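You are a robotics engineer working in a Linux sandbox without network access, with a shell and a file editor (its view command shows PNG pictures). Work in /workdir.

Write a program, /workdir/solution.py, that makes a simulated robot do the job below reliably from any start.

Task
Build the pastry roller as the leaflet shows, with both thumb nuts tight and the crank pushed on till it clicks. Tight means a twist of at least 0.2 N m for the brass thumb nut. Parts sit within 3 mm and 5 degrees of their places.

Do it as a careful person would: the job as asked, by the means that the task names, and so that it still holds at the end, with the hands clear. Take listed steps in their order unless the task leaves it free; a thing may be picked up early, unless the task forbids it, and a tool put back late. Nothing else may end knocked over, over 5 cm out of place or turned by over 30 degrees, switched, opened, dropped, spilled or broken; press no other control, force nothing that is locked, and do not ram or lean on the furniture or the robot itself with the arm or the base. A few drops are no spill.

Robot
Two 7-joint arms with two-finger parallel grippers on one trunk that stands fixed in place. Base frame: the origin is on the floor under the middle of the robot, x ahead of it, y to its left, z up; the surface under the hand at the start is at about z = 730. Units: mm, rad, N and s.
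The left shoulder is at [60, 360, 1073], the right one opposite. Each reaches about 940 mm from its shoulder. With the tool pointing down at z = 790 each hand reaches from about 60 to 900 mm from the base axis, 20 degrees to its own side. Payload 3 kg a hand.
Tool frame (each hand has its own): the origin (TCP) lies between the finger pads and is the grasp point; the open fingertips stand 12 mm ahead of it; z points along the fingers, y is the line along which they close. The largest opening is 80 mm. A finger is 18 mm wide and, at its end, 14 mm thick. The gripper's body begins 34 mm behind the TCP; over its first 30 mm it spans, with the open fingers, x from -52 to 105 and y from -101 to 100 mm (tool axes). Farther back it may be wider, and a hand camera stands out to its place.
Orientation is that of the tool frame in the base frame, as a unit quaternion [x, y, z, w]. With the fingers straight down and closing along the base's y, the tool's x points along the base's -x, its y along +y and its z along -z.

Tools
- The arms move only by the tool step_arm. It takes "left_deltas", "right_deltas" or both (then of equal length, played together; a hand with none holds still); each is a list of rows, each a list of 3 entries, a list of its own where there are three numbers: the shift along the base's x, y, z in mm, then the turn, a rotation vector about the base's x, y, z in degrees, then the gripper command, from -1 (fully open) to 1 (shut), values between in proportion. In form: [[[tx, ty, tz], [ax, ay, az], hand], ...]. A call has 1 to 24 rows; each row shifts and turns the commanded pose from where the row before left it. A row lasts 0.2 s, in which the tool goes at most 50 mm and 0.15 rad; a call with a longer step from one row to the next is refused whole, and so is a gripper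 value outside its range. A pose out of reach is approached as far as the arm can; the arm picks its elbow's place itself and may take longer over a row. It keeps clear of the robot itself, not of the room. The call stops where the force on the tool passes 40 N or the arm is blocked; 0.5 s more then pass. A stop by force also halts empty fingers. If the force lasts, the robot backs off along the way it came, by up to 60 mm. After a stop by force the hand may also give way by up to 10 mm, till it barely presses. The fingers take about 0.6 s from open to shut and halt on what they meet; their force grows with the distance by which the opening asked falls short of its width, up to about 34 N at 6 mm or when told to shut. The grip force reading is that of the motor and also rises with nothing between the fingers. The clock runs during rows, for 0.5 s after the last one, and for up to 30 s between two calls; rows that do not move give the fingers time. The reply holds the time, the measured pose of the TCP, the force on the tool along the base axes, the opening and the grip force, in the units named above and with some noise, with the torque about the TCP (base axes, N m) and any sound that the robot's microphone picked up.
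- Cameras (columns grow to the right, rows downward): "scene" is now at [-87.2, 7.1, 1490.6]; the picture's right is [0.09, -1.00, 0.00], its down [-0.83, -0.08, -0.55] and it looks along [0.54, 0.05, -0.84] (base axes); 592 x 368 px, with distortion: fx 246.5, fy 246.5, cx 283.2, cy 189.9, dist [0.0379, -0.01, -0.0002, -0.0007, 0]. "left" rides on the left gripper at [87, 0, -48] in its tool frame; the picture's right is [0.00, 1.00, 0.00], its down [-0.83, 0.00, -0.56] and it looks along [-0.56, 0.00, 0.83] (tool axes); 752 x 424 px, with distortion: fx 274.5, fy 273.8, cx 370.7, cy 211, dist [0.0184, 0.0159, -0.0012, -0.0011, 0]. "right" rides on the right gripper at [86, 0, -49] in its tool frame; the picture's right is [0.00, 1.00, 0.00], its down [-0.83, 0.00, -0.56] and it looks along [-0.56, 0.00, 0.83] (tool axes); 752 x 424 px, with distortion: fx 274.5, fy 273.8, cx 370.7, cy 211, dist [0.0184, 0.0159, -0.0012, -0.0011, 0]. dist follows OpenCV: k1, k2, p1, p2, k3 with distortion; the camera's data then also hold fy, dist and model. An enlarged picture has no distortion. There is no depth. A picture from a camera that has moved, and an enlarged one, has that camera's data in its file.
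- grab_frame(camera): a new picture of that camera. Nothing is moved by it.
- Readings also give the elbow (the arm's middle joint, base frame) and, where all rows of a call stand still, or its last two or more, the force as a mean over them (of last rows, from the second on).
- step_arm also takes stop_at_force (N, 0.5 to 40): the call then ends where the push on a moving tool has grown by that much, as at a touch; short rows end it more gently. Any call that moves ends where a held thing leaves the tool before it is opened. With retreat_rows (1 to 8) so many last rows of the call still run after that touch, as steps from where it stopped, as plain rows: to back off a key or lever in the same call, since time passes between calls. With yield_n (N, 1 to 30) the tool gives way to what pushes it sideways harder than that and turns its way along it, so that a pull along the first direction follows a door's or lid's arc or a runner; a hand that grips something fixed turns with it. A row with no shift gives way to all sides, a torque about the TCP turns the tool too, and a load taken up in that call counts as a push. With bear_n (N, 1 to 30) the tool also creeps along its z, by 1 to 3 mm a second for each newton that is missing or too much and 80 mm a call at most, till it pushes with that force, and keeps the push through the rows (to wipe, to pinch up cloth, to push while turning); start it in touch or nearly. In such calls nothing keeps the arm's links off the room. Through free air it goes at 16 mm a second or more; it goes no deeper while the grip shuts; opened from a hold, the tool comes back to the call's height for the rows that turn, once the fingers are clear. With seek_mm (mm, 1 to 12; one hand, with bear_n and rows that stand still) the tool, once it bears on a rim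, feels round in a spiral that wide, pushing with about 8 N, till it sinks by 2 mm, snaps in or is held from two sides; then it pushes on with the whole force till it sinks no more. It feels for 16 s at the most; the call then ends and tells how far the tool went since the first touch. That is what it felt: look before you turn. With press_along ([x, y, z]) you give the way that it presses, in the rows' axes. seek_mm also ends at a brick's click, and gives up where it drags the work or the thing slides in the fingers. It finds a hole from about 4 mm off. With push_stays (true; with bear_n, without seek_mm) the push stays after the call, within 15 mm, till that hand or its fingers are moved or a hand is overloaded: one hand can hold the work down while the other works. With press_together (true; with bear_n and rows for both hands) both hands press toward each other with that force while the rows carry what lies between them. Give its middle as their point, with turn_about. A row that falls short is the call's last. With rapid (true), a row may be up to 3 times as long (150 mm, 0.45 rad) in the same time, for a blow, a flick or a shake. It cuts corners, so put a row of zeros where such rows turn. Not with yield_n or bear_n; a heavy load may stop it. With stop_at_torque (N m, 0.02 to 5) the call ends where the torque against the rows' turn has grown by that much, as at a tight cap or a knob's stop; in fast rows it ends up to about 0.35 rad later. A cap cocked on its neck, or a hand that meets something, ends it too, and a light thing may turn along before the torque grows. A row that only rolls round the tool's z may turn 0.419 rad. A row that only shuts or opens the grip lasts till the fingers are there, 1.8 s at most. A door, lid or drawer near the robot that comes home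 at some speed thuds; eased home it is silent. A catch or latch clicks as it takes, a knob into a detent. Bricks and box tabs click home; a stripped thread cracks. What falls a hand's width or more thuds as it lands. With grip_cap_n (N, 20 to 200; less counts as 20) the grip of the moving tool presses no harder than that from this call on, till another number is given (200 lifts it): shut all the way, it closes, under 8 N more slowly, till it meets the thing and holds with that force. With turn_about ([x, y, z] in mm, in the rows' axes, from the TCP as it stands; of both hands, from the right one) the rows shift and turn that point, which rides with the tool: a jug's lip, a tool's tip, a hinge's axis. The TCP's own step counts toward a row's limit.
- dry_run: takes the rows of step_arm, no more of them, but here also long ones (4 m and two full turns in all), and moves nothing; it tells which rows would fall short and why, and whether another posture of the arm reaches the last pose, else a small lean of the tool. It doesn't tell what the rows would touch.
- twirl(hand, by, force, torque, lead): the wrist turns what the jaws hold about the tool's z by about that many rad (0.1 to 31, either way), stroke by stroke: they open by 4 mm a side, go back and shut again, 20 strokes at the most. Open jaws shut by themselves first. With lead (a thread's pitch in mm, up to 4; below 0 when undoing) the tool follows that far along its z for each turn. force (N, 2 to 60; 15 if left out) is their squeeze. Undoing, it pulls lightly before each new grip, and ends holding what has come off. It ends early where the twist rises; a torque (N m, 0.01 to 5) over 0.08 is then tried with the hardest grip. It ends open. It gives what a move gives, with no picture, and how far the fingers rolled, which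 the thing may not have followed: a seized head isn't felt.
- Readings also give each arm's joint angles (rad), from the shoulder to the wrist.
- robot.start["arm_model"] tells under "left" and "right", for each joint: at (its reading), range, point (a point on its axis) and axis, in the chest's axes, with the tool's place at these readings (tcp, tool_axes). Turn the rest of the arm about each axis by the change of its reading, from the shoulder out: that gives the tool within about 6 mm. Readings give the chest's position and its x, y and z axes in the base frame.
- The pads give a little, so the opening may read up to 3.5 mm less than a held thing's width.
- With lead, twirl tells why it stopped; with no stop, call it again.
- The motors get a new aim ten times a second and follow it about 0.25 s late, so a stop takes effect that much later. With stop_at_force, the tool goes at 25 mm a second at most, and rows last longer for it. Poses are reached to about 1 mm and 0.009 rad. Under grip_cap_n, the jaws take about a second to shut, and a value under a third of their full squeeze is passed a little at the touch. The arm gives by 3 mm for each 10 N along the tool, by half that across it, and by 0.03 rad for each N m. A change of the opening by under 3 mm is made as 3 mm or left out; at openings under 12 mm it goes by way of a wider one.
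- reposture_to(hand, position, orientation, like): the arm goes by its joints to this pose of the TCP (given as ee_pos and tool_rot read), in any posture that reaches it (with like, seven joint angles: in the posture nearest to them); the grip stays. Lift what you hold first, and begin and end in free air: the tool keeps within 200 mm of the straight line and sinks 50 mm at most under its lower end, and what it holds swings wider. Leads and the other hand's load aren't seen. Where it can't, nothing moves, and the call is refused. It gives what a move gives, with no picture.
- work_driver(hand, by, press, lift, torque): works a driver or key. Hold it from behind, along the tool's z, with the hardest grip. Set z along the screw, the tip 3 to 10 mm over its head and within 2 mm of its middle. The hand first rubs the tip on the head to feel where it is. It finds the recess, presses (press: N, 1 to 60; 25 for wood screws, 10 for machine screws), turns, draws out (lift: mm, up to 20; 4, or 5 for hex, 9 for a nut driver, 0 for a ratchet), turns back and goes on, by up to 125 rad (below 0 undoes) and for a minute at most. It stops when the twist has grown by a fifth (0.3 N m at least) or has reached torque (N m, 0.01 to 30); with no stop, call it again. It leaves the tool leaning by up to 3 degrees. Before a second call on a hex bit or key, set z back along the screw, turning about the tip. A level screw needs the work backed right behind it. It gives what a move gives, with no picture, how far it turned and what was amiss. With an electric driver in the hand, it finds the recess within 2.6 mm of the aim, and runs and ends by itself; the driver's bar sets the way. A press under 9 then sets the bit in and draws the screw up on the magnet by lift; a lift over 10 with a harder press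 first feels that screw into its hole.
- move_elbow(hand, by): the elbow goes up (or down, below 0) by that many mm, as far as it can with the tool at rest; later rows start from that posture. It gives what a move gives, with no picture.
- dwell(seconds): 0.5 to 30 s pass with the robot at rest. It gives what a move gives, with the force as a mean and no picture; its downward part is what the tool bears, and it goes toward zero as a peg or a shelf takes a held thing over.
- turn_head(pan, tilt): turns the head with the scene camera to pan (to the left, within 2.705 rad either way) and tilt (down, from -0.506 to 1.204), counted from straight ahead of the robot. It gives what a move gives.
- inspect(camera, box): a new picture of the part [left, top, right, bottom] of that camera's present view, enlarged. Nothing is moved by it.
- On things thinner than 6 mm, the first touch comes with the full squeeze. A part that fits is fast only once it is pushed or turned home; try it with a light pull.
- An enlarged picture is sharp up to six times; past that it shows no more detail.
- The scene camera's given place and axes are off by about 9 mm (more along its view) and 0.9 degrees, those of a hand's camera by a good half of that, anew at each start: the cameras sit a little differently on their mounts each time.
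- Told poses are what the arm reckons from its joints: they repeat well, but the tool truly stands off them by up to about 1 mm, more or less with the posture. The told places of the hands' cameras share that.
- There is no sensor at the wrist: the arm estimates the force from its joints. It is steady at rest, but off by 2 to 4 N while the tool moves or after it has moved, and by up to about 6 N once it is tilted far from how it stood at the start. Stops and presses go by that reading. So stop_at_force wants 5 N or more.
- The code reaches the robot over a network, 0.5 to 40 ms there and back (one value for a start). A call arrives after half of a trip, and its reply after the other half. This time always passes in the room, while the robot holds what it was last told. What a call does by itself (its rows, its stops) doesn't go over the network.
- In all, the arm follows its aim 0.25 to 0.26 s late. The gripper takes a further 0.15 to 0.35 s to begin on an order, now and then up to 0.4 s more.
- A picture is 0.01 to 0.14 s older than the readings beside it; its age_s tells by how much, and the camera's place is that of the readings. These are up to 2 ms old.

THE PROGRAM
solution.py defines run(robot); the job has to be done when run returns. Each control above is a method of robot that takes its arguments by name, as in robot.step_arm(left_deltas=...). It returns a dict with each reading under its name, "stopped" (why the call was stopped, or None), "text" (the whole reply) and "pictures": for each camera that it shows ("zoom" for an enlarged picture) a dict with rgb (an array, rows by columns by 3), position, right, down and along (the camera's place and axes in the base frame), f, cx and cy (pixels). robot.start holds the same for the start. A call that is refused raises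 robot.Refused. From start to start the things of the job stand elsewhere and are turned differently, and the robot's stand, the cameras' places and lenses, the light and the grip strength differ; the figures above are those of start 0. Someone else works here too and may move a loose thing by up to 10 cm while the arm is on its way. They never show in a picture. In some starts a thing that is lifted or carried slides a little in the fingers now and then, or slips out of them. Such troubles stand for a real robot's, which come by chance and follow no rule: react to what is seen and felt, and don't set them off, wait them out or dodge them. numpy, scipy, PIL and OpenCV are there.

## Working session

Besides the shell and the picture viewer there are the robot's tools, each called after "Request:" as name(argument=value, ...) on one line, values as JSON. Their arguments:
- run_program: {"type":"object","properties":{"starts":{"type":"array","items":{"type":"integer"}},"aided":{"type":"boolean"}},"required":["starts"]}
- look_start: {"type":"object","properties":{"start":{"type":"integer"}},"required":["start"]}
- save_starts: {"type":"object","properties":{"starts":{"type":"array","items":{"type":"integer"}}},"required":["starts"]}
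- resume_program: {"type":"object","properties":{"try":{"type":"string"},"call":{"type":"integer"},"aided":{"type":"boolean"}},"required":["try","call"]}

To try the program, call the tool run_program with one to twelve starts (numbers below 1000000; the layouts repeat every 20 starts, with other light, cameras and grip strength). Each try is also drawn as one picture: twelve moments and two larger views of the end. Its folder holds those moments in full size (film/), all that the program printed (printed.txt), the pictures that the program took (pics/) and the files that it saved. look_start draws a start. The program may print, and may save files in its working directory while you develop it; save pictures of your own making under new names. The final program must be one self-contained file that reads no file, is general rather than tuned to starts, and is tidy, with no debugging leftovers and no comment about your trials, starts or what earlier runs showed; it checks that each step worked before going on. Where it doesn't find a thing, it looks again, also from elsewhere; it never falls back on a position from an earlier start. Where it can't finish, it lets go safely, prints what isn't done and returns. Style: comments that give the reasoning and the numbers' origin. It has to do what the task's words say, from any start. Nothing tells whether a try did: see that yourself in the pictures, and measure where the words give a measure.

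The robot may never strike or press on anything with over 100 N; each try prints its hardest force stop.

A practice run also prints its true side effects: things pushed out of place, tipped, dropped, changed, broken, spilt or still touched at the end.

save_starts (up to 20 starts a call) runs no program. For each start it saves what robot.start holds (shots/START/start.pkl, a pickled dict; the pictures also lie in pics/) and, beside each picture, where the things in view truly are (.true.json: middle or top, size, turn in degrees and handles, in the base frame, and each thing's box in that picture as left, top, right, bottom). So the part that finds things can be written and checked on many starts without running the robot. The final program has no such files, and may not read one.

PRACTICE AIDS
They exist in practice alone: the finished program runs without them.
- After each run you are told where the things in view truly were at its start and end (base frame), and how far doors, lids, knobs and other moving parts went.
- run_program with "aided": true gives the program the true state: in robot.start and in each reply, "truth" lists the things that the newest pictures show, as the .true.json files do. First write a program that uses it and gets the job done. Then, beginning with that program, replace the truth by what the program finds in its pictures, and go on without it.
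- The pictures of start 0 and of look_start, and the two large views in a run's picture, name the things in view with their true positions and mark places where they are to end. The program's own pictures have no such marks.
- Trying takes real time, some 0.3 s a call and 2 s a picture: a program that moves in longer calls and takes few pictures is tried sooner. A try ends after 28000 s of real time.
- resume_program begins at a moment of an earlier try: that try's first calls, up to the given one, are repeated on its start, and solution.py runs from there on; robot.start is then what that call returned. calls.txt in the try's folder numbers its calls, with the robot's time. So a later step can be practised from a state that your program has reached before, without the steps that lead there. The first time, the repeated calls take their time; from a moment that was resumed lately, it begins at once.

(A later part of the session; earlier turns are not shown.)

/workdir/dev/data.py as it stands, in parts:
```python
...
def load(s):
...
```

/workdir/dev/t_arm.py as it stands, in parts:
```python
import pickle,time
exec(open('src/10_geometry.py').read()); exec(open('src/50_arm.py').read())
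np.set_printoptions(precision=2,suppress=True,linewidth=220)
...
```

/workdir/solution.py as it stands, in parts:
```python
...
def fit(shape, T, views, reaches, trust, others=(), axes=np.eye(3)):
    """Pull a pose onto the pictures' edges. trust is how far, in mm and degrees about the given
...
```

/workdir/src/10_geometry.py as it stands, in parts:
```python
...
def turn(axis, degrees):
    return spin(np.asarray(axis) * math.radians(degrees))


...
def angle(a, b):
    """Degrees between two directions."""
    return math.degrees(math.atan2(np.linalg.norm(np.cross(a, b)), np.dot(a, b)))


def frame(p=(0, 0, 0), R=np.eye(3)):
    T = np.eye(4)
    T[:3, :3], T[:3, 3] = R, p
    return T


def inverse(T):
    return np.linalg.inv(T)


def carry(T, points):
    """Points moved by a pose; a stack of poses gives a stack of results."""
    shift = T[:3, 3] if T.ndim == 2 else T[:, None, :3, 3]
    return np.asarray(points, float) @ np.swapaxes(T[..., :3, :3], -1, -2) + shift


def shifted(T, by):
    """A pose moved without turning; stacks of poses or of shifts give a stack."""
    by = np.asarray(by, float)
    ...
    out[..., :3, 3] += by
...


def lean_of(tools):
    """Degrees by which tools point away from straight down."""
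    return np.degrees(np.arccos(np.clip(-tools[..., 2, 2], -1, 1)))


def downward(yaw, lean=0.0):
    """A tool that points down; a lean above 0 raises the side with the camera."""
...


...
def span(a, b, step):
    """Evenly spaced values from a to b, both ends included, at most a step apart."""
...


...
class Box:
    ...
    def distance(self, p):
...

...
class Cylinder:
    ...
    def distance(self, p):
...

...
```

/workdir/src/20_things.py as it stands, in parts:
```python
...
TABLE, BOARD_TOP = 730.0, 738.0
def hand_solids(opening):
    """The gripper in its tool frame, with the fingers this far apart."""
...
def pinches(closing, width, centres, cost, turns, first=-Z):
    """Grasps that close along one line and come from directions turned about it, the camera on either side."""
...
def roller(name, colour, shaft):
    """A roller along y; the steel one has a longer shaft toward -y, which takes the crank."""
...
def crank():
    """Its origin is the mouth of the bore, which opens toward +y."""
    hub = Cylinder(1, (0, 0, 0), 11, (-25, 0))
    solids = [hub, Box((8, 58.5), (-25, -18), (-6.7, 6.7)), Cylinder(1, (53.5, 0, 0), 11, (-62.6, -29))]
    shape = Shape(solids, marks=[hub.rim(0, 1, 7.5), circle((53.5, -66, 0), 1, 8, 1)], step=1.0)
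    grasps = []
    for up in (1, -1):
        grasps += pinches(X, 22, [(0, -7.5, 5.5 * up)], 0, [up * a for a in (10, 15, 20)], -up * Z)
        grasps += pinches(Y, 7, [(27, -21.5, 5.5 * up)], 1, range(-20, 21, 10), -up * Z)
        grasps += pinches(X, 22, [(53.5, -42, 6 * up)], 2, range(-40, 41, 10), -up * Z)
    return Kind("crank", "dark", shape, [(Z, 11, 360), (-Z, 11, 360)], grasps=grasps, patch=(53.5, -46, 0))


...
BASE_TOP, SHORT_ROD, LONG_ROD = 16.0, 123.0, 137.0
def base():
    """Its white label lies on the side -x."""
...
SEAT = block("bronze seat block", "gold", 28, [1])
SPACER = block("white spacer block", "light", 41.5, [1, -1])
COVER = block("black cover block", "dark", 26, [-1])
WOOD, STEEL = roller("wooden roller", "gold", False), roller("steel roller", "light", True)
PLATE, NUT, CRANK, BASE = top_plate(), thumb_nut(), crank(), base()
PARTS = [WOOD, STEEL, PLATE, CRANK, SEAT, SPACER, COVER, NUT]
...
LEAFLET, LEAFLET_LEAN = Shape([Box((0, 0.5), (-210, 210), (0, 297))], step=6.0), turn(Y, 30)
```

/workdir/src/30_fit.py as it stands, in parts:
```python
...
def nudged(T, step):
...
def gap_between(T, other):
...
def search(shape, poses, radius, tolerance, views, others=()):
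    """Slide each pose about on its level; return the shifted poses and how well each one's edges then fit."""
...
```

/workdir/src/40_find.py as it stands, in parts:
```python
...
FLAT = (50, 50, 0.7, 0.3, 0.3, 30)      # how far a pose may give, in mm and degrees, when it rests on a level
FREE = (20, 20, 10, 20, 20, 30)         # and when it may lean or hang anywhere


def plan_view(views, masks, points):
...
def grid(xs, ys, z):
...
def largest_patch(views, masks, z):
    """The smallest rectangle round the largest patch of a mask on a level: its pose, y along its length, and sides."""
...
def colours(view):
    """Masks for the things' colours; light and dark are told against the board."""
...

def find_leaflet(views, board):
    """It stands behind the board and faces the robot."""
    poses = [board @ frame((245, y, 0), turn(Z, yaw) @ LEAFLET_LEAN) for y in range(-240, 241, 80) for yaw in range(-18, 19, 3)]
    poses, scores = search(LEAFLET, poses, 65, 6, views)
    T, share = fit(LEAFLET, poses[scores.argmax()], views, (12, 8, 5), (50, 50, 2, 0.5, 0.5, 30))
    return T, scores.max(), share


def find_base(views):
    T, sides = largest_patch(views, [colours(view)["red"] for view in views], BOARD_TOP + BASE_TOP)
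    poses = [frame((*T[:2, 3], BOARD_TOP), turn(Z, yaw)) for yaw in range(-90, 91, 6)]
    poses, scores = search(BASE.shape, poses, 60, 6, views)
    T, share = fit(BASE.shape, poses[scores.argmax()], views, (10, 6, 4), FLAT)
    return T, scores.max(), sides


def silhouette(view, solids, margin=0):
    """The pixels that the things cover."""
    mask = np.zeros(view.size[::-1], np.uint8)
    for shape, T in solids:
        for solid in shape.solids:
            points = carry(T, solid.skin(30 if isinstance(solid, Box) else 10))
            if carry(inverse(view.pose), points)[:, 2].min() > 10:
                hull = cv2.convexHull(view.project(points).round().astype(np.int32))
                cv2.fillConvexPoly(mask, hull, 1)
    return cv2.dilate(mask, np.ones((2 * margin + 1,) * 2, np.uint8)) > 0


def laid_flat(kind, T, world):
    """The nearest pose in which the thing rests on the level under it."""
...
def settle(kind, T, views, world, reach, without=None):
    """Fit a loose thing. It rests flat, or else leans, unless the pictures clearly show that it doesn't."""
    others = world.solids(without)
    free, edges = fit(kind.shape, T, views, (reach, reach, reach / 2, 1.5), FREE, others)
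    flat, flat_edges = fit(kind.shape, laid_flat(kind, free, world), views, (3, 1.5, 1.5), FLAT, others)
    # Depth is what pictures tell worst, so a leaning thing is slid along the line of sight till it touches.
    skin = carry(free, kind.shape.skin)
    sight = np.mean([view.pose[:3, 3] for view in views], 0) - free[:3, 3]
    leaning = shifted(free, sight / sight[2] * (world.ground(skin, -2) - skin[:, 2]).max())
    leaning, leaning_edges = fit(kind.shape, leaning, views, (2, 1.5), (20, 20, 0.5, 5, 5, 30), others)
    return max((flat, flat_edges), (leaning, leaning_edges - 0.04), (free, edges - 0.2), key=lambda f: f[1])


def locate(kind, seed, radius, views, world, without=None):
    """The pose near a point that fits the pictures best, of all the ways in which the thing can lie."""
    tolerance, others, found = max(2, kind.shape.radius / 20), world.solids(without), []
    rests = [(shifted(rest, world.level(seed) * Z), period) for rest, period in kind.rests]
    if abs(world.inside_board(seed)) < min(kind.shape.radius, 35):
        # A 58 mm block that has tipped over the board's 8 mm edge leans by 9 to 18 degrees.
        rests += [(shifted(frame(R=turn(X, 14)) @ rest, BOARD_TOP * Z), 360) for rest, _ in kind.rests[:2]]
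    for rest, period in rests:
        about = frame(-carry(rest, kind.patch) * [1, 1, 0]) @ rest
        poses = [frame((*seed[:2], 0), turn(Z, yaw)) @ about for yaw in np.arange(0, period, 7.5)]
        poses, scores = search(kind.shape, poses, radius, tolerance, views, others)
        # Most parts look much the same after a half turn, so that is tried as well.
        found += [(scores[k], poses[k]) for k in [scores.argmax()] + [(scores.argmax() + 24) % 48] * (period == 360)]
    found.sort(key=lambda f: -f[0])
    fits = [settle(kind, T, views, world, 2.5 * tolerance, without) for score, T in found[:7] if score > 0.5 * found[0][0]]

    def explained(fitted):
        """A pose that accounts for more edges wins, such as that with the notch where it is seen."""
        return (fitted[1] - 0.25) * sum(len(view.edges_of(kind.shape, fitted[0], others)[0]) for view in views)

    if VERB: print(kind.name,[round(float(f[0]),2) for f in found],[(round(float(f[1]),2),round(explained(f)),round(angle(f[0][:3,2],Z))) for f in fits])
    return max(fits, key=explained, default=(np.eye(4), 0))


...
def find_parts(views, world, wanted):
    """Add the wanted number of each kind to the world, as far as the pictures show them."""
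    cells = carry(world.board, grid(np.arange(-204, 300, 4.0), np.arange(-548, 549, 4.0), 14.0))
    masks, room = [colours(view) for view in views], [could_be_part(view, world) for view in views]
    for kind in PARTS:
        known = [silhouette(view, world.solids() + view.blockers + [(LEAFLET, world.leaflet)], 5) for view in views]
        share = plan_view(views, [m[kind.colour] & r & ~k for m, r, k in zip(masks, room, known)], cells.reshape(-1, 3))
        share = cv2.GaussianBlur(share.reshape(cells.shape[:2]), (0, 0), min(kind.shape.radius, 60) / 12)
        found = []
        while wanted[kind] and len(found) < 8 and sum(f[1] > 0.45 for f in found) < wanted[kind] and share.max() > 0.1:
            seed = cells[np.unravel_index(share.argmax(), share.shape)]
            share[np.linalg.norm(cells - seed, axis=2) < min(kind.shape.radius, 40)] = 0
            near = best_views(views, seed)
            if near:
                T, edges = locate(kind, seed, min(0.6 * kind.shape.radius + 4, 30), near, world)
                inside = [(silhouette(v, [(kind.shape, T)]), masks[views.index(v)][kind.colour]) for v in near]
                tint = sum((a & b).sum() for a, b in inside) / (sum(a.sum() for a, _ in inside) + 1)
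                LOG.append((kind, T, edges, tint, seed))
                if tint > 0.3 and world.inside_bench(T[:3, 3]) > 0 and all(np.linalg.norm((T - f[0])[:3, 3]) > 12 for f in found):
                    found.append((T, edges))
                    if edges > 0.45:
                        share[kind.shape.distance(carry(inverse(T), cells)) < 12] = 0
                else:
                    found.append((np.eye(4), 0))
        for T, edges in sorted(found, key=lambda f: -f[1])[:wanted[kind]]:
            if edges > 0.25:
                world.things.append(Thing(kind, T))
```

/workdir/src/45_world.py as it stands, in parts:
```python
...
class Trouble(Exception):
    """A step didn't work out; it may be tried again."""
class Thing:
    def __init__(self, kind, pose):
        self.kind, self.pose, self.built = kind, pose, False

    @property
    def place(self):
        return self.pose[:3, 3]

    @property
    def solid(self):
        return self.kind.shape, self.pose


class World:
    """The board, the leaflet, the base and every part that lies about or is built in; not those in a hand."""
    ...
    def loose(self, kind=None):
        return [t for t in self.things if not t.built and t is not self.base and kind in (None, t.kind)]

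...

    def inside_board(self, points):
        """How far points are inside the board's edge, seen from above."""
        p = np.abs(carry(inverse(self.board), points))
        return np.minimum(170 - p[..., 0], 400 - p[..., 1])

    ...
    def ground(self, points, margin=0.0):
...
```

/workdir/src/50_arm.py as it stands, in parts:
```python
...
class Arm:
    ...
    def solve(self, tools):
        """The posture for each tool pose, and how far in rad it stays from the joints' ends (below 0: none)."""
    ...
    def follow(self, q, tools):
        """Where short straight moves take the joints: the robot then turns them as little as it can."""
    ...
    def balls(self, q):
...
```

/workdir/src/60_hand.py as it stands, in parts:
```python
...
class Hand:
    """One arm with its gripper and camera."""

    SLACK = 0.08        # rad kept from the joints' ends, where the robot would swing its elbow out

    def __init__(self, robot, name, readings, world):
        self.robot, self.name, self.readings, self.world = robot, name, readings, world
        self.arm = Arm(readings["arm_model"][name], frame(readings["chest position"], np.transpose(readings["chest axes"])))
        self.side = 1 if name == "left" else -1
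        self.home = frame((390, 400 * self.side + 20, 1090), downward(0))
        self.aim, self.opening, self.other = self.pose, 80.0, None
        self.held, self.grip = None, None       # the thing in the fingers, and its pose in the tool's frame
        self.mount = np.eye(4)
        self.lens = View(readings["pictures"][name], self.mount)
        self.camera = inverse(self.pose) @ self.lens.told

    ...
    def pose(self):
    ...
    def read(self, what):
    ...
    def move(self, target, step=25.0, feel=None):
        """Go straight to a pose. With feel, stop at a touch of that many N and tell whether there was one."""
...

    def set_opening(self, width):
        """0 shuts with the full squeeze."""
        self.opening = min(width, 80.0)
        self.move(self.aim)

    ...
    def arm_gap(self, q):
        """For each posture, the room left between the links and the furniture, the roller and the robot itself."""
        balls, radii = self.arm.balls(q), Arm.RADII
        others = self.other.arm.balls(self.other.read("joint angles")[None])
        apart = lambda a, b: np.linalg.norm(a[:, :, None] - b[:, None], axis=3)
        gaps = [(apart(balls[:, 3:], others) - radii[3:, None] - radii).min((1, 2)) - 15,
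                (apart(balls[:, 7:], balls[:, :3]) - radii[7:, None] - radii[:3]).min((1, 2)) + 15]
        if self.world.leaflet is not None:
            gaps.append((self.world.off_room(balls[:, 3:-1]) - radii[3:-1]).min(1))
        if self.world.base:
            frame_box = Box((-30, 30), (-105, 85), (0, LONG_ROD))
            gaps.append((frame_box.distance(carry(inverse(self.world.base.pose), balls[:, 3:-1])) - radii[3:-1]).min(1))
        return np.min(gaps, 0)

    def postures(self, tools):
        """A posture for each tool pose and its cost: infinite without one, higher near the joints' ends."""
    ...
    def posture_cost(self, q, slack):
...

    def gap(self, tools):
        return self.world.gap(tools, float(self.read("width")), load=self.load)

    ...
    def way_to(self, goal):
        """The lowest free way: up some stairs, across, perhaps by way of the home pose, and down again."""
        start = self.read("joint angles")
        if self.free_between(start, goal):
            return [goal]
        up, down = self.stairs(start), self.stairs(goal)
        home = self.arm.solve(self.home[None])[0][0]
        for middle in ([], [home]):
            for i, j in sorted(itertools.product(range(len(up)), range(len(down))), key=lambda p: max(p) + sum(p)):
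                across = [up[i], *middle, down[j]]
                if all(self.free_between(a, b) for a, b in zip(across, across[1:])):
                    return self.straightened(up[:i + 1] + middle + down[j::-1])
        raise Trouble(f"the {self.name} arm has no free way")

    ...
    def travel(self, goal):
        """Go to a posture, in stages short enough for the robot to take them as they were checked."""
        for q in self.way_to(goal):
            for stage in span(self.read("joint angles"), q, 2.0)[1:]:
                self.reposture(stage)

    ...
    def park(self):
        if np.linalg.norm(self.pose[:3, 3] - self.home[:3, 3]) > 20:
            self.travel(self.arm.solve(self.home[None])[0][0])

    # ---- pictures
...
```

```bash
cd /workdir && ls runs; tail -42 runs/013_start0/solution.py; tail -45 runs/013_start0/printed.txt | cut -c1-220
```

```text
002_start0
003_start0
004_start0
005_start0
006_start0
007_start0
008_start0
009_start0
010_start0
011_start0
012_start0
013_start0
014_start0
015_start1
015_start10
015_start11
015_start12
015_start2
015_start3
015_start4
015_start5
015_start6
015_start7
015_start8
015_start9
016_start13
016_start14
016_start15
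016_start16
016_start17
016_start18
016_start19
016_start9
017_start9
018_start13
018_start14
018_start15
018_start16
018_start17
018_start18
018_start19
018_start9
        p=np.array(t)-R@(CAM+AL*dist)
        s.move(h,p,R)
    def zoom(s,h,z,c=(370.7,211),tag=''):
        w,hh=376/z,212/z; c=(min(max(c[0],w),752-w),min(max(c[1],hh),424-hh))
        pic=s.r.inspect(camera=h,box=[c[0]-w,c[1]-hh,c[0]+w,c[1]+hh])['pictures']['zoom']
        pic.update(hand=h,tag=tag,tcp=s.pose(h)); s.pics.append(pic)
        return pic
    def save(s): pickle.dump(dict(log=s.log,pics=s.pics,start={k:v for k,v in s.r.start.items()}),open('data.pkl','wb'))
def say(tag,r,h):
    print(tag,r[h+'_ee_pos'],'F',r[h+'_ft_force'],'w',r[h+'_width'],r[h+'_gripper_force'],{k:v for k,v in brief(r).items() if not k.startswith(('left_','right_','clock')) and v is not None})
def grip(b,h,w):
    b.grip[h]=1-w/40 if w>0 else 1
    b.last=b.r.step_arm(**{h+'_deltas':[[[0,0,0],[0,0,0],b.grip[h]]]}); say('grip',b.last,h)
def pick(b,h,p,yaw,w,lean=0):
    b.move(h,[p[0],p[1],930],O(yaw,lean),grip=1-w/40); b.move(h,[p[0],p[1],p[2]+40]); b.move(h,p,step=15); grip(b,h,0)
    b.zoom(h,1,tag='gripped')
    b.move(h,[p[0],p[1],930]); b.zoom(h,2,(370,320),tag='held')
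def put(b,h,xy,z0,z1,yaw,w,lean=0):
    b.move(h,[xy[0],xy[1],930],O(yaw,lean)); b.move(h,[xy[0],xy[1],z0],O(yaw,lean));b.move(h,[xy[0],xy[1],z0],O(yaw,lean)); b.zoom(h,2,(370,290),tag='hover')
    b.move(h,[xy[0],xy[1],z1],O(yaw,lean),step=5,stop_at_force=12); say('down',b.last,h)
    grip(b,h,w); b.move(h,[xy[0],xy[1],930]); say('up',b.last,h); b.zoom(h,1.3,tag='after')
def run(robot):
    b=B(robot); h='right'; b.grip[h]=0.0; b.grip['left']=1
    R=O(90,-15)
    p=np.array([294.4,-264.8,754.5])
    b.move(h,p+[20,0,50],R); b.move(h,p+[0,0,30],R); b.move(h,p,R,step=10);  grip(b,h,0); b.move(h,p+[0,0,50],R); say('up',b.last,h); b.zoom(h,1.5,(370,280),tag='held')
    if b.last[h+'_width']<10: return
    x=424.5; y=-46-0.9-6; z=828.5
    b.move(h,[x,y-40,850],R); say('mid',b.last,h); b.move(h,[x,y-8,z],R); b.zoom(h,1.5,(370,280),tag='hover')
    if b.last[h+'_width']<10: return
    L=O(-90,-20)
    b.move('left',[425,250,950],L); b.move('left',[425,170,830],L); b.move('left',[425,140,830],L,step=2,stop_at_force=6)
    b.move(h,[x,y+12,z],R)
    for k in range(20):
        b.last=robot.step_arm(right_deltas=[[[0,1,0],[0,0,0],1]]); print(b.last['right_ee_pos'],b.last['right_ft_force'],b.last['left_ft_force'],b.last.get('heard'))
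        if abs(b.last[h+'_ft_force'][1])>34 or b.last.get('heard') or b.last['stopped']: break
    for k in range(6):
        b.last=robot.step_arm(right_deltas=[[[0,-2,0],[0,0,0],1]]); print('back',b.last['right_ee_pos'],b.last['right_ft_force'],b.last['left_ft_force'],b.last.get('heard'))
        if b.last[h+'_ft_force'][1]>6: break
    b.move('left',[425,200,860],L)
    grip(b,h,40); b.zoom(h,1,tag='rel'); b.last=robot.dwell(seconds=3); b.zoom(h,1,tag='rel'); b.move(h,[x,-50,880],R); b.move(h,[x,-120,900],R); b.last=robot.dwell(seconds=3); say('dw',b.last,h); b.zoom(h,1,tag='rel')
    b.save()
grip [294.6, -265.5, 753.9] F [-1.1, 1.1, 1.1] w 21.1 34.3 {}
up [294.4, -264.3, 804.5] F [-1.5, -0.1, -1.1] w 21.1 34.0 {}
mid [424.6, -93.0, 849.9] F [-0.4, -0.3, 0.5] w 21.1 33.4 {}
STOP stopped in row 13 (left hand): the force on the tool changed by as much as was asked; the commanded pose now lies on the row's line, as far along as the tool got
move left [425 140 830] err [ 1.1 11.  -0.2] [ 0.12  0.16 -0.03] [-2.5, 0.3, -0.5] 0.0 []
[424.0, -40.5, 828.2] [-0.5, -2.7, 0.3] [-2.6, 0.4, -0.7] None
[424.0, -39.9, 828.4] [0.4, -3.7, -0.9] [-2.6, 1.4, -0.6] None
[424.8, -39.0, 828.6] [-1.1, -5.1, 0.4] [-1.5, 3.1, -1.2] None
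[424.9, -38.7, 828.5] [-0.7, -6.3, 0.0] [-1.3, 4.9, -1.1] None
[424.9, -38.5, 828.4] [-0.7, -6.7, 0.0] [-1.4, 5.3, -1.1] None
[425.1, -37.8, 828.2] [-0.8, -7.9, 0.1] [-1.0, 6.5, -0.4] None
[424.8, -36.9, 828.4] [-0.6, -9.6, -0.8] [-1.1, 6.4, -0.7] None
[424.9, -36.8, 828.3] [-0.9, -11.9, 0.7] [-1.1, 6.8, -0.5] None
[424.9, -36.7, 828.3] [-0.8, -14.5, -0.5] [-1.1, 6.9, -0.6] None
[425.0, -36.6, 828.2] [-0.9, -17.2, 1.1] [-1.0, 7.2, -0.6] None
[425.1, -36.5, 828.1] [-0.7, -19.6, -0.3] [-1.0, 7.4, -0.6] None
[425.2, -36.5, 828.1] [-0.7, -19.5, -0.2] [-1.1, 7.4, -0.6] None
[425.5, -35.6, 827.9] [-1.0, -20.3, 0.5] [-1.0, 7.5, -0.6] None
[425.4, -34.4, 827.7] [-1.3, -21.9, 1.1] [-1.0, 7.6, -0.6] None
[425.4, -34.4, 827.7] [-1.5, -22.4, 1.2] [-1.0, 7.8, -0.6] None
[425.4, -33.2, 827.7] [-1.2, -23.9, 1.8] [-1.1, 8.0, -0.6] snap
back [425.4, -33.2, 827.7] [-1.1, -20.1, 1.7] [-1.0, 7.7, -0.7] None
back [424.7, -33.5, 827.6] [-0.3, -10.7, -0.8] [-0.9, 7.0, -0.6] None
back [424.7, -33.5, 827.6] [-0.3, -8.6, -0.5] [-1.0, 6.9, -0.6] None
back [424.5, -34.6, 827.7] [0.8, -5.1, -0.7] [-0.6, 5.5, 0.2] None
back [424.0, -35.6, 827.7] [-0.3, -2.5, 0.0] [-1.0, 3.0, -1.0] None
back [424.1, -36.3, 827.9] [-0.1, 0.9, -0.9] [-0.8, 1.6, -1.1] None
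grip [424.3, -36.3, 827.9] F [-0.1, 0.1, 2.2] w 40.0 0.3 {}
dw [424.5, -119.3, 900.6] F [-1.5, 0.6, 2.1] w 40.0 0.2 {}
```

```bash
cd /workdir && python - <<'E'
s=open('src/40_find.py').read()
# board, leaflet, base: final forms
i=s.index('def find_leaflet'); j=s.index('def silhouette')
s=s[:i]+'''def find_leaflet(views, board):
    """It stands behind the board and faces the robot."""
    poses = [board @ frame((245, y, 0), turn(Z, yaw) @ LEAFLET_LEAN) for y in range(-240, 241, 80) for yaw in range(-18, 19, 3)]
    poses, scores = search(LEAFLET, poses, 65, 6, views)
    if scores.max() < 0.3:
        raise Trouble("the leaflet wasn't found")
    return fit(LEAFLET, poses[scores.argmax()], views, (12, 8, 5), (50, 50, 2, 0.5, 0.5, 30))[0]


def find_base(views):
    """It is the largest red thing; its label faces the robot."""
    centre = largest_patch(views, [colours(view)["red"] for view in views], BOARD_TOP + BASE_TOP)[0][:2, 3]
    poses = [frame((*centre, BOARD_TOP), turn(Z, yaw)) for yaw in range(-90, 91, 6)]
    poses, scores = search(BASE.shape, poses, 60, 6, views)
    if scores.max() < 0.2:
        raise Trouble("the base wasn't found")
    return fit(BASE.shape, poses[scores.argmax()], views, (10, 6, 4), FLAT)[0]


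'''+s[j:]
s=s.replace('''    return max((flat, flat_edges), (leaning, leaning_edges - 0.04), (free, edges - 0.2), key=lambda f: f[1])
''','''    propped = np.ptp(world.ground(skin)) > 0 or any(s.distance(carry(inverse(P), skin)).min() < 3 for s, P in others)
    return max((flat, flat_edges), (leaning, leaning_edges - (0.04 if propped else 0.2)), (free, edges - 0.2), key=lambda f: f[1])
''')
s=s.replace("    if VERB: print(kind.name,[round(float(f[0]),2) for f in found],[(round(float(f[1]),2),round(explained(f)),round(angle(f[0][:3,2],Z))) for f in fits])\n","")
s=s.replace("                LOG.append((kind, T, edges, tint, seed))\n","")
s=s.replace("FREE = (20, 20, 10, 20, 20, 30)         # and when it may lean or hang anywhere\n","FREE = (20, 20, 10, 20, 20, 30)         # and when it may lean or hang anywhere\nSEEN, SURE = 0.28, 0.45                 # shares of its edges with which a thing counts as there, and as beyond doubt\n")
s=s.replace("f[1] > 0.45","f[1] > SURE").replace("edges > 0.45","edges > SURE").replace("if edges > 0.25:","if edges > SEEN:")
open('src/40_find.py','w').write(s)

s=open('src/45_world.py').read()
s=s.replace('''    def inside_board''','''    def move_base(self, pose):
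        """What is built in goes with it."""
        change = pose @ inverse(self.base.pose)
        for thing in self.things:
            if thing.built:
                thing.pose = change @ thing.pose

    def inside_board''')
s=s.replace('''    def __init__(self, kind, pose):
        self.kind, self.pose, self.built = kind, pose, False
''','''    def __init__(self, kind, pose, built=False):
        self.kind, self.pose, self.built = kind, pose, built
''')
s=s.replace('''    @property
    def solid(self):''','''    @property
    def skin(self):
        return carry(self.pose, self.kind.shape.skin)

    @property
    def solid(self):''')
s=s.replace("if not t.built and t is not self.base and kind in","if not t.built and kind in")
open('src/45_world.py','w').write(s)

s=open('src/10_geometry.py').read()
s=s.replace('''def lean_of(tools):''','''def backed(tools, by):
    """Tools drawn back along their fingers."""
    return shifted(tools, -by * tools[..., :3, 2])


def lean_of(tools):''')
open('src/10_geometry.py','w').write(s)

s=open('src/20_things.py').read()
s=s.replace('''        grasps += pinches(X, 22, [(0, -7.5, 5.5 * up)], 0, [up * a for a in (10, 15, 20)], -up * Z)
''','''        # On the hub the hand leans away from the roller, with its camera on the outside.
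        on_hub = pinches(X, 22, [(0, -8, 5.5 * up)], 0, [up * a for a in (10, 15, 20)], -up * Z)
        grasps += [g for g in on_hub if g.pose[1, 0] < 0]
''')
open('src/20_things.py','w').write(s)

s=open('src/60_hand.py').read()
s=s.replace('''        self.home = frame((390, 400 * self.side + 20, 1090), downward(0))
        self.aim, self.opening, self.other = self.pose, 80.0, None
        self.held, self.grip = None, None       # the thing in the fingers, and its pose in the tool's frame
''','''        self.home = self.arm.solve(frame((390, 400 * self.side + 20, 1090), downward(0))[None])[0][0]
        self.aim, self.opening, self.other = self.pose, 80.0, None
        self.stays = True                       # if not, it goes home whenever the other hand travels
        self.held, self.grip = None, None       # the thing in the fingers, and its pose in the tool's frame
        self.base = None                        # the base's pose as this arm reckons it
''')
s=s.replace('''        others = self.other.arm.balls(self.other.read("joint angles")[None])
''','''        others = self.other.arm.balls((self.other.read("joint angles") if self.other.stays else self.other.home)[None])
''')
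s=s.replace('''        home = self.arm.solve(self.home[None])[0][0]
        for middle in ([], [home]):''','''        for middle in ([], [self.home]):''')
s=s.replace('''        for q in self.way_to(goal):
''','''        if not self.other.stays:
            self.other.park()
        for q in self.way_to(goal):
''')
s=s.replace('''        if np.linalg.norm(self.pose[:3, 3] - self.home[:3, 3]) > 20:
            self.travel(self.arm.solve(self.home[None])[0][0])
''','''        if np.abs(self.read("joint angles") - self.home).max() > 0.3:
            self.travel(self.home)
''')
s=s.replace('''    def gap(self, tools):''','''    def straight(self, stages, opening, without=None):
        """Rate straight moves, given as stacks of poses from first to last: the first postures, and the costs."""
        lean = lean_of(stages[0])
        gaps, q, cost = np.where(lean < self.LEAN, 25.0, 0), np.zeros((len(lean), 7)), np.full(len(lean), np.inf)
        for tools in stages[::-1]:
            ok = gaps > self.ROOM
            if ok.any():
                gaps[ok] = np.minimum(gaps[ok], self.world.gap(tools[ok], opening, without))
        ok = gaps > self.ROOM
        if ok.any():
            q[ok], first = self.postures(stages[0][ok])
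            last = self.posture_cost(*self.arm.follow(q[ok], stages[-1][ok]))
            cost[ok] = np.maximum(first, last) + 4 / gaps[ok] + (lean[ok] / 25) ** 2
        return q, cost

    def gap(self, tools):''')
s=s.replace('''    SLACK = 0.08        # rad kept from the joints' ends, where the robot would swing its elbow out
''','''    SLACK = 0.08        # rad kept from the joints' ends, where the robot would swing its elbow out
    LEAN = 62           # degrees from straight down beyond which the gripper's body would lie on the bench
    ROOM = 2.0          # mm kept from things when grasping: the errors of a picture and of a pose
''')
s=s.replace('''    def set_opening(self, width):''','''    def correct(self, wanted):
        """Bring the measured pose to the wanted one, whatever the arm sags under its load."""
        self.move(nudged(self.aim, gap_between(self.pose, wanted)), 10)

    def set_opening(self, width):''')
open('src/60_hand.py','w').write(s)
E
cat > src/70_plan.py <<'E'

# ---------------------------------------------------------------- the leaflet's steps, and plans for them


class Step:
    """One part's place, in the base's frame.

    places: the poses that count as in place. way: the side from which the part comes in.
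    looks: how far out on that side it is lined up by eye; at the first it is clear of the roller.
    let_go: how far out it may be let go.
    """

    def __init__(self, kind, side, places, looks, let_go, way=Z):
        self.kind, self.name, self.thing, self.done = kind, f"{side} {kind.name}".strip(), None, False
        self.places = np.array([place @ twin for place in places for twin in kind.twins])
        self.looks, self.let_go, self.way = looks, let_go, way

    def outward(self, world):
        return world.base.pose[:3, :3] @ self.way

    def stages(self, tools, world):
        return [shifted(tools, out * self.outward(world)) for out in span(self.looks[0], self.let_go, 20)]


def leaflet_steps():
    """The steps in the leaflet's order; the two of one picture come in either order."""
    over_rods = LONG_ROD + 8

    def blocks(kind, bottom):
        # 15 mm down both rods a block can only slide home; the hand can't follow it there for the rods.
        middle = bottom + kind.shape.skin[:, 2].max()
        return [Step(kind, side, [frame((0, y, middle), turn(Z, 90))], [over_rods - bottom], SHORT_ROD - 15 - bottom)
                for side, y in (("left", 70), ("right", -70))]

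    def between(kind, axle):
        # A roller has 1 mm of play at each end, so it is lined up again 6 mm over the blocks.
        return [Step(kind, "", [frame((0, 0, axle))], [over_rods + 20 - axle, 26], 1)]

    wood, steel, plate = BASE_TOP + 28, BASE_TOP + 28 + 41.5, BASE_TOP + 28 + 41.5 + 26
    # A nut slips 9 mm over the rod's tip before its thread takes, 11 mm short of the plate.
    nuts = [Step(NUT, side, [frame((x, y, plate + 15.5))], [over_rods - plate - 5.5], 12)
            for side, x, y in (("left", -20, 70), ("right", 20, -70))]
    # The crank goes 17.5 mm over the shaft. It is pushed on lying level and then swings down by itself.
    level = [frame((0, -86, steel), turn(Y, side + roll)) for side in (0, 180) for roll in (-20, -10, 0, 10, 20)]
    return [blocks(SEAT, BASE_TOP), between(WOOD, wood), blocks(SPACER, wood), between(STEEL, steel), blocks(COVER, steel),
            [Step(PLATE, "", [frame((0, 0, plate))], [over_rods - plate], 1)], nuts, [Step(CRANK, "", level, [26], 2, -Y)]]


class Way:
    """A way to take a thing, and, once planned, the step that it goes to or None if it is only laid elsewhere."""

    BACK = 45       # mm before the grasp, where the hand looks once more

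    def __init__(self, hand, thing, grasp, opening, posture, cost):
        self.hand, self.thing, self.grasp, self.opening, self.posture, self.cost = hand, thing, grasp, opening, posture, cost
        self.step = None


def ways_to_take(hand, thing):
    ways = []
    for width in {g.width for g in thing.kind.grasps}:
        grasps = [g for g in thing.kind.grasps if g.width == width]
        for spare, worse in ((16, 0), (8, 1)):
            if grasps:
                tools = thing.pose @ np.array([g.pose for g in grasps])
                q, cost = hand.straight([backed(tools, d) for d in (Way.BACK, 20, 0)], width + spare, thing)
                ways += [Way(hand, thing, g, width + spare, p, c + g.cost + worse) for g, p, c in zip(grasps, q, cost) if c < np.inf]
                grasps = [g for g, c in zip(grasps, cost) if c == np.inf]
    return ways


def cheapest(hand, tools, costs, openings, stages, without=None):
    """Of many tool poses, with costs so far, the best for a straight move: its index, first posture and whole cost."""
    leans = lean_of(tools)
    least = costs + (leans / 25) ** 2
    order = [k for k in least.argsort() if leans[k] < Hand.LEAN]
    best = (None, None, np.inf)
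    for chunk in (np.array(order[k:k + 96]) for k in range(0, min(len(order), 2000), 96)):
        if least[chunk[0]] + 1 > best[2]:
            break
        for opening in set(openings[chunk]):
            some = chunk[openings[chunk] == opening]
            q, cost = hand.straight(stages(tools[some]), opening, without)
            k = (cost + costs[some]).argmin()
            if cost[k] + costs[some[k]] < best[2]:
                best = some[k], q[k], cost[k] + costs[some[k]]
    return best


def plan_seating(hand, step, grasps, costs, without=None):
    """The best of these grasps for putting a part in: its index, the part's place, the posture before it, the cost."""
    world, n = hand.world, len(step.places)
    tools = (world.base.pose @ step.places)[None] @ np.array([g.pose for g in grasps])[:, None]
    openings = np.repeat([g.width + 12 for g in grasps], n)
    k, q, cost = cheapest(hand, tools.reshape(-1, 4, 4), np.repeat(costs, n), openings, lambda T: step.stages(T, world), without)
    return (None, None, None, cost) if k is None else (k // n, step.places[k % n], q, cost)


def free_spots(world, thing):
    """A few roomy spots on the board, well within both arms' reach; the rollers' chocks take up its left end."""
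    radius = thing.kind.shape.radius
    spots = carry(world.board, grid(span(radius - 165, 165 - radius, 25), span(radius - 395, 170 - radius, 25), 0).reshape(-1, 3))
    skins = np.vstack([t.skin[::4] for t in world.things if t is not thing])
    room = np.linalg.norm(spots[:, None, :2] - skins[:, :2], axis=2).min(1) - radius
    cost = np.where(room > 5, 60 / np.clip(room, 5, 100), np.inf) + np.linalg.norm(spots[:, :2] - (500, -150), axis=1) / 200
    chosen = []
    while len(chosen) < 4 and cost.min() < np.inf:
        chosen.append((spots[cost.argmin()], cost.min()))
        cost[np.linalg.norm(spots - chosen[-1][0], axis=1) < 70] = np.inf
    return chosen


def plan_laying(hand, thing, step, grasps, costs):
    """The best of these grasps for laying a thing down as near as can be to how it is built in.

    Returns the grasp's index, the thing's pose, the posture over it and the cost.
    """
    kind, world, lies = thing.kind, hand.world, []
    rests = {(rest @ twin)[2].round(2).tobytes(): rest @ twin for rest, _ in kind.rests for twin in kind.twins}.values()
    for (k, grasp), rest, tilt in itertools.product(enumerate(grasps), rests, (0, -10, 10)):
        # Let go 10 degrees off, a block or a nut still drops on the face that is down.
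        R = turn(rest[:3, :3] @ grasp.pose[:3, 1], tilt) @ rest[:3, :3]
        lean = lean_of(frame(R=R) @ grasp.pose)
        if lean < Hand.LEAN:
            upset = math.degrees(math.acos(np.clip((step.places[:, 2, :3] @ rest[2, :3]).max(), -1, 1)))
            lies.append((costs[k] + upset / 10 + abs(tilt) / 10 + (lean / 25) ** 2, k, R, (lean / 25) ** 2))
    options = []
    for cost, k, R, counted in sorted(lies, key=lambda lie: lie[0]):
        lie = frame(-(kind.shape.skin @ R[2]).min() * Z, R)
        corners = np.vstack([s.corners() for s in hand_solids(grasps[k].width + 12)])
        if carry(lie @ grasps[k].pose, corners)[:, 2].min() > Hand.ROOM and len(options) < 12:
            options.append((cost - counted, k, lie))
    options = [(cost + extra, k, frame(spot, turn(Z, yaw)) @ lie)
               for (spot, extra), (cost, k, lie), yaw in itertools.product(free_spots(world, thing), options, range(0, 360, 20))]
    if not options:
        return None, None, None, np.inf
    costs, ks, poses = map(np.array, zip(*options))
    # Turned as it will be built in, it needs the least of the wrist afterwards.
    costs += 1.5 - np.einsum("aij,bij->ab", poses[:, :3, :3], step.places[:, :3, :3]).max(1) / 2
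    tools, openings = poses @ np.array([grasps[k].pose for k in ks]), np.array([grasps[k].width + 12 for k in ks])
    i, q, cost = cheapest(hand, tools, costs, openings, lambda T: [shifted(T, up * Z) for up in (30, 0)], thing)
    return (None, None, None, cost) if i is None else (ks[i], poses[i], q, cost)


def plan(hands, things, steps):
    """The best way to get one of the things into one of the steps, or else nearer to that."""
    direct, ways = [], [ways for thing in things for hand in hands if (ways := ways_to_take(hand, thing))]
    for some, step in itertools.product(ways, steps):
        if step.kind is CRANK:      # only on its hub can it be pushed, and only the right arm is on that side
            some = [w for w in some if w.grasp.cost == 0 and w.hand.side < 0]
        if some:
            k, _, _, cost = plan_seating(some[0].hand, step, [w.grasp for w in some], [w.cost for w in some], some[0].thing)
            if k is not None:
                direct.append((cost, some[k], step))
    if direct:
        _, way, way.step = min(direct, key=lambda d: d[0])
        return way
    aside = [(*plan_laying(some[0].hand, some[0].thing, steps[0], [w.grasp for w in some], [w.cost for w in some]), some) for some in ways]
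    k, _, _, cost, some = min(aside, key=lambda a: a[3], default=(None,) * 5)
    if k is None:
        raise Trouble(f"no hand can get at the {steps[0].kind.name}")
    return some[k]
E
cat > dev/t_plan.py <<'E'
exec(open('dev/data.py').read()); exec(open('src/70_plan.py').read())
C=pickle.load(open('dev/cal.pkl','rb'))
def setup(s):
    st=pickle.load(open(f'shots/{s}/start.pkl','rb')); w=World(); w.board,w.leaflet=C[s]
    w.base=Thing(BASE,C[s,'right'][0],True); w.things=[w.base]+[Thing(PARTS[i],P) for i,P in pickle.load(open(f'/tmp/world{s}.pkl','rb'))]
    hands=[Hand(None,n,dict(st),w) for n in('left','right')]
    for a,b in (hands,hands[::-1]): a.other=b; a.stays=False
    return w,hands
def play(w,hands,groups):
    out=[]
    for steps in groups:
        steps=list(steps)
        for tries in range(6):
            if not steps: break
            try: way=plan(hands,w.loose(steps[0].kind),steps)
            except Trouble as e: out.append('!!'+str(e)); return out
            th=way.thing; tool=th.pose@way.grasp.pose
            d=f"{th.kind.name[:5]}:{way.hand.name[0]}{way.grasp.width:.0f}/{lean_of(tool):.0f}"
            if way.step:
                k,place,q,c=plan_seating(way.hand,way.step,[way.grasp],[0],th); th.pose=w.base.pose@place; th.built=True; steps.remove(way.step)
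                out.append(d+f">{lean_of(th.pose@way.grasp.pose):.0f}({way.cost+c:.0f})")
            else:
                k,P,q,c=plan_laying(way.hand,th,steps[0],[way.grasp],[0]); th.pose=laid_flat(th.kind,P,w); out.append('ASIDE '+d+f" {P[:2,3].round()} up{angle(P[:3,2],Z):.0f}")
        if steps: out.append('!!STUCK')
    return out
if __name__=='__main__':
  for s in map(int,sys.argv[1:]):
    t0=time.time(); w,hands=setup(s); print(s,' '.join(play(w,hands,leaflet_steps())),f'{time.time()-t0:.0f}s',flush=True)
E
export OMP_NUM_THREADS=1; python dev/t_plan.py 0 1 2 3 4 5 6 7 8 9 > /tmp/o1 2>&1 & python dev/t_plan.py 10 11 12 13 14 15 16 17 18 19; wait; cat /tmp/o1
```

```text
10 bronz:l18/0>0(1) bronz:r18/0>0(1) !!no hand can get at the wooden roller 4s
11 !!no hand can get at the bronze seat block 1s
12 bronz:r18/0>0(1) bronz:l58/0>0(2) ASIDE woode:l40/0 [ 476. -255.] up0 ASIDE woode:r40/0 [ 476. -255.] up0 ASIDE woode:r40/0 [ 476. -255.] up0 ASIDE woode:r40/0 [ 476. -255.] up0 ASIDE woode:r40/0 [ 476. -255.] up0 ASIDE woode:r40/0 [ 476. -255.] up0 !!STUCK white:l18/0>0(1) white:r18/0>0(1) steel:l40/0>0(2) black:l18/0>0(1) ASIDE black:l58/0 [ 357. -156.] up90 ASIDE black:l58/0 [ 357. -156.] up90 ASIDE black:l58/0 [ 357. -156.] up90 ASIDE black:l58/0 [ 357. -156.] up90 ASIDE black:l58/0 [ 357. -156.] up90 !!STUCK top p:r13/0>0(1) thumb:l26/0>0(2) thumb:r26/20>20(4) ASIDE crank:l7/10 [ 318. -274.] up10 ASIDE crank:l22/0 [ 318. -274.] up10 ASIDE crank:l22/10 [ 318. -274.] up10 ASIDE crank:l7/10 [ 318. -274.] up10 ASIDE crank:l22/0 [ 318. -274.] up10 ASIDE crank:l22/10 [ 318. -274.] up10 !!STUCK 35s
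13 bronz:r18/10>10(2) bronz:l18/20>20(3) !!no hand can get at the wooden roller 4s
14 bronz:l18/0>0(1) bronz:r18/10>10(2) !!no hand can get at the wooden roller 4s
15 bronz:l58/0>0(2) bronz:r18/0>0(3) ASIDE woode:l40/0 [ 431. -249.] up0 ASIDE woode:r40/0 [ 431. -249.] up0 ASIDE woode:r40/0 [ 431. -249.] up0 ASIDE woode:r40/0 [ 431. -249.] up0 ASIDE woode:r40/0 [ 431. -249.] up0 ASIDE woode:r40/0 [ 431. -249.] up0 !!STUCK white:r18/0>0(1) white:l18/10>10(2) steel:l40/0>0(2) black:r18/0>0(1) black:l18/2>0(1) top p:r13/0>0(1) thumb:r26/0>0(2) thumb:l26/10>10(3) ASIDE crank:r7/0 [ 564. -367.] up10 ASIDE crank:r7/0 [ 564. -367.] up10 ASIDE crank:r7/0 [ 564. -367.] up10 ASIDE crank:r7/0 [ 564. -367.] up10 ASIDE crank:r7/0 [ 564. -367.] up10 ASIDE crank:r7/0 [ 564. -367.] up10 !!STUCK 32s
16 bronz:r18/0>0(1) bronz:l18/0>0(1) ASIDE woode:l40/0 [ 364. -161.] up0 ASIDE woode:l40/0 [ 364. -161.] up0 ASIDE woode:l40/0 [ 364. -161.] up0 ASIDE woode:l40/0 [ 364. -161.] up0 ASIDE woode:l40/0 [ 364. -161.] up0 ASIDE woode:l40/0 [ 364. -161.] up0 !!STUCK white:r18/19>10(2) white:l58/10>10(3) steel:l40/0>0(2) black:l58/10>10(3) black:r18/20>20(3) top p:r13/0>0(1) thumb:r26/0>0(2) thumb:r26/0>0(2) ASIDE crank:r7/10 [ 521. -233.] up10 ASIDE crank:r7/0 [ 521. -233.] up0 ASIDE crank:r7/0 [ 521. -233.] up0 ASIDE crank:r7/0 [ 521. -233.] up0 ASIDE crank:r7/0 [ 521. -233.] up0 ASIDE crank:r7/0 [ 521. -233.] up0 !!STUCK 25s
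17 bronz:r18/20>20(3) bronz:l18/20>20(5) ASIDE woode:r40/0 [ 446. -345.] up0 ASIDE woode:r40/0 [ 446. -345.] up0 ASIDE woode:r40/0 [ 446. -345.] up0 ASIDE woode:r40/0 [ 446. -345.] up0 ASIDE woode:r40/0 [ 446. -345.] up0 ASIDE woode:r40/0 [ 446. -345.] up0 !!STUCK white:r18/8>10(2) white:l58/7>10(2) steel:l40/0>0(2) black:r18/0>0(1) black:r18/10>10(4) top p:r13/0>0(1) thumb:r26/10>10(2) !!no hand can get at the thumb nut 22s
18 bronz:r18/0>0(1) bronz:r18/3>10(1) ASIDE woode:l40/0 [ 452. -168.] up0 ASIDE woode:r40/0 [ 452. -168.] up0 ASIDE woode:r40/0 [ 452. -168.] up0 ASIDE woode:r40/0 [ 452. -168.] up0 ASIDE woode:r40/0 [ 452. -168.] up0 ASIDE woode:r40/0 [ 452. -168.] up0 !!STUCK white:r18/0>0(1) white:l18/20>20(3) steel:l40/0>0(2) black:r18/0>0(1) black:l18/0>0(2) top p:l13/10>10(3) thumb:r26/0>0(2) thumb:r26/40>50(11) !!no hand can get at the crank 19s
19 bronz:r18/0>0(1) ASIDE bronz:r58/10 [456. -13.] up90 bronz:l58/50>40(12) ASIDE woode:l40/10 [ 604. -234.] up0 ASIDE woode:r40/0 [ 604. -234.] up0 ASIDE woode:r40/0 [ 604. -234.] up0 ASIDE woode:r40/0 [ 604. -234.] up0 ASIDE woode:r40/0 [ 604. -234.] up0 ASIDE woode:r40/0 [ 604. -234.] up0 !!STUCK white:r18/0>0(1) white:l18/21>10(2) steel:l40/0>0(2) black:r18/0>0(1) black:r18/0>0(2) !!no hand can get at the top plate 15s
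0 bronz:r18/0>0(2) bronz:r18/0>0(2) ASIDE woode:l40/0 [ 469. -254.] up0 ASIDE woode:r40/0 [ 469. -254.] up0 ASIDE woode:r40/0 [ 469. -254.] up0 ASIDE woode:r40/0 [ 469. -254.] up0 ASIDE woode:r40/0 [ 469. -254.] up0 ASIDE woode:r40/0 [ 469. -254.] up0 !!STUCK white:r18/0>0(1) white:l18/0>0(1) steel:l40/0>0(2) black:l18/0>0(1) black:r58/0>0(2) top p:r13/0>0(1) thumb:l26/0>0(2) !!no hand can get at the thumb nut 24s
1 bronz:l18/0>0(1) bronz:r58/10>10(3) ASIDE woode:l40/0 [ 550. -225.] up0 ASIDE woode:r40/0 [ 550. -225.] up0 ASIDE woode:r40/0 [ 550. -225.] up0 ASIDE woode:r40/0 [ 550. -225.] up0 ASIDE woode:r40/0 [ 550. -225.] up0 ASIDE woode:r40/0 [ 550. -225.] up0 !!STUCK white:l18/0>0(1) white:r18/2>10(1) steel:l40/0>0(2) black:l18/0>0(1) black:r18/0>0(1) top p:r13/0>0(1) thumb:r26/0>0(2) thumb:r26/4>0(2) ASIDE crank:r7/0 [ 416. -197.] up0 ASIDE crank:r7/0 [ 416. -197.] up0 ASIDE crank:r7/0 [ 416. -197.] up0 ASIDE crank:r7/0 [ 416. -197.] up0 ASIDE crank:r7/0 [ 416. -197.] up0 ASIDE crank:r7/0 [ 416. -197.] up0 !!STUCK 24s
2 bronz:r18/0>0(1) bronz:l58/9>10(3) ASIDE woode:l40/0 [ 552. -255.] up0 ASIDE woode:r40/0 [ 552. -255.] up0 ASIDE woode:r40/0 [ 552. -255.] up0 ASIDE woode:r40/0 [ 552. -255.] up0 ASIDE woode:r40/0 [ 552. -255.] up0 ASIDE woode:r40/0 [ 552. -255.] up0 !!STUCK white:l18/1>0(1) white:r18/0>0(1) steel:l40/0>0(2) black:r18/0>0(1) black:l18/20>20(3) top p:r13/10>10(2) thumb:l26/0>0(2) thumb:r26/10>10(2) ASIDE crank:r7/0 [ 418. -202.] up0 ASIDE crank:r7/0 [ 418. -202.] up0 ASIDE crank:r7/0 [ 418. -202.] up0 ASIDE crank:r7/0 [ 418. -202.] up0 ASIDE crank:r7/0 [ 418. -202.] up0 ASIDE crank:r7/0 [ 418. -202.] up0 !!STUCK 33s
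3 bronz:r58/10>10(3) bronz:r58/0>0(3) ASIDE woode:l40/6 [ 501. -225.] up10 ASIDE woode:r40/0 [ 501. -225.] up10 ASIDE woode:r40/0 [ 501. -225.] up10 ASIDE woode:r40/0 [ 501. -225.] up10 ASIDE woode:r40/0 [ 501. -225.] up10 ASIDE woode:r40/0 [ 501. -225.] up10 !!STUCK white:l18/2>10(1) white:r58/0>0(2) steel:l40/0>0(2) black:l18/0>0(1) black:r18/10>10(2) top p:r13/0>0(2) thumb:r26/0>0(2) thumb:r26/0>0(2) ASIDE crank:r22/2 [ 366. -148.] up10 !!no hand can get at the crank 23s
4 bronz:r18/14>0(2) bronz:l58/10>10(3) !!no hand can get at the wooden roller 3s
5 bronz:l18/0>0(1) bronz:l58/10>10(3) ASIDE woode:l40/0 [ 478. -156.] up0 ASIDE woode:r40/0 [ 478. -156.] up0 ASIDE woode:r40/0 [ 478. -156.] up0 ASIDE woode:r40/0 [ 478. -156.] up0 ASIDE woode:r40/0 [ 478. -156.] up0 ASIDE woode:r40/0 [ 478. -156.] up0 !!STUCK white:r18/0>0(1) white:r18/10>10(2) steel:l40/0>0(2) black:r18/0>0(1) black:r18/3>10(2) top p:r13/2>0(1) thumb:r26/0>0(2) thumb:l26/10>10(3) !!no hand can get at the crank 22s
6 bronz:r18/11>0(2) bronz:l58/10>10(3) ASIDE woode:l40/0 [ 315. -203.] up0 ASIDE woode:l40/0 [ 315. -203.] up0 ASIDE woode:l40/0 [ 315. -203.] up0 ASIDE woode:l40/0 [ 315. -203.] up0 ASIDE woode:l40/0 [ 315. -203.] up0 ASIDE woode:l40/0 [ 315. -203.] up0 !!STUCK white:r18/0>0(1) white:r18/2>10(1) steel:l40/0>0(2) black:l18/0>0(1) black:r18/10>10(2) top p:r13/0>0(1) thumb:r26/0>0(2) thumb:r26/20>20(4) ASIDE crank:r22/10 [ 473. -248.] up10 ASIDE crank:l7/10 [ 473. -248.] up10 ASIDE crank:l7/10 [ 473. -248.] up10 ASIDE crank:l7/10 [ 473. -248.] up10 ASIDE crank:l7/10 [ 473. -248.] up10 ASIDE crank:l7/10 [ 473. -248.] up10 !!STUCK 29s
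7 bronz:r18/0>0(1) bronz:r18/0>0(2) ASIDE woode:r40/0 [ 476. -380.] up0 ASIDE woode:r40/0 [ 476. -380.] up0 ASIDE woode:r40/0 [ 476. -380.] up0 ASIDE woode:r40/0 [ 476. -380.] up0 ASIDE woode:r40/0 [ 476. -380.] up0 ASIDE woode:r40/0 [ 476. -380.] up0 !!STUCK white:r18/0>0(1) white:r18/0>0(1) steel:l40/0>0(2) black:r18/30>30(5) black:r58/20>20(5) top p:r13/0>0(1) thumb:l26/0>0(2) thumb:l26/0>0(2) ASIDE crank:r7/20 [ 319. -276.] up0 ASIDE crank:r7/10 [ 319. -276.] up0 ASIDE crank:r7/10 [ 319. -276.] up0 ASIDE crank:r7/10 [ 319. -276.] up0 ASIDE crank:r7/10 [ 319. -276.] up0 ASIDE crank:r7/10 [ 319. -276.] up0 !!STUCK 32s
8 bronz:r18/8>10(2) bronz:r58/30>30(8) !!no hand can get at the wooden roller 3s
9 bronz:r18/0>0(1) bronz:r18/14>20(3) ASIDE woode:l40/10 [ 654. -197.] up0 ASIDE woode:r40/0 [ 724. -222.] up0 ASIDE woode:r40/0 [ 724. -222.] up0 ASIDE woode:r40/0 [ 724. -222.] up0 ASIDE woode:r40/0 [ 724. -222.] up0 ASIDE woode:r40/0 [ 724. -222.] up0 !!STUCK white:r18/0>0(1) white:r58/30>30(10) steel:l40/0>0(2) black:r18/14>10(2) black:r18/30>30(7) top p:l13/20>20(4) thumb:r26/0>0(2) !!no hand can get at the thumb nut 17s
```

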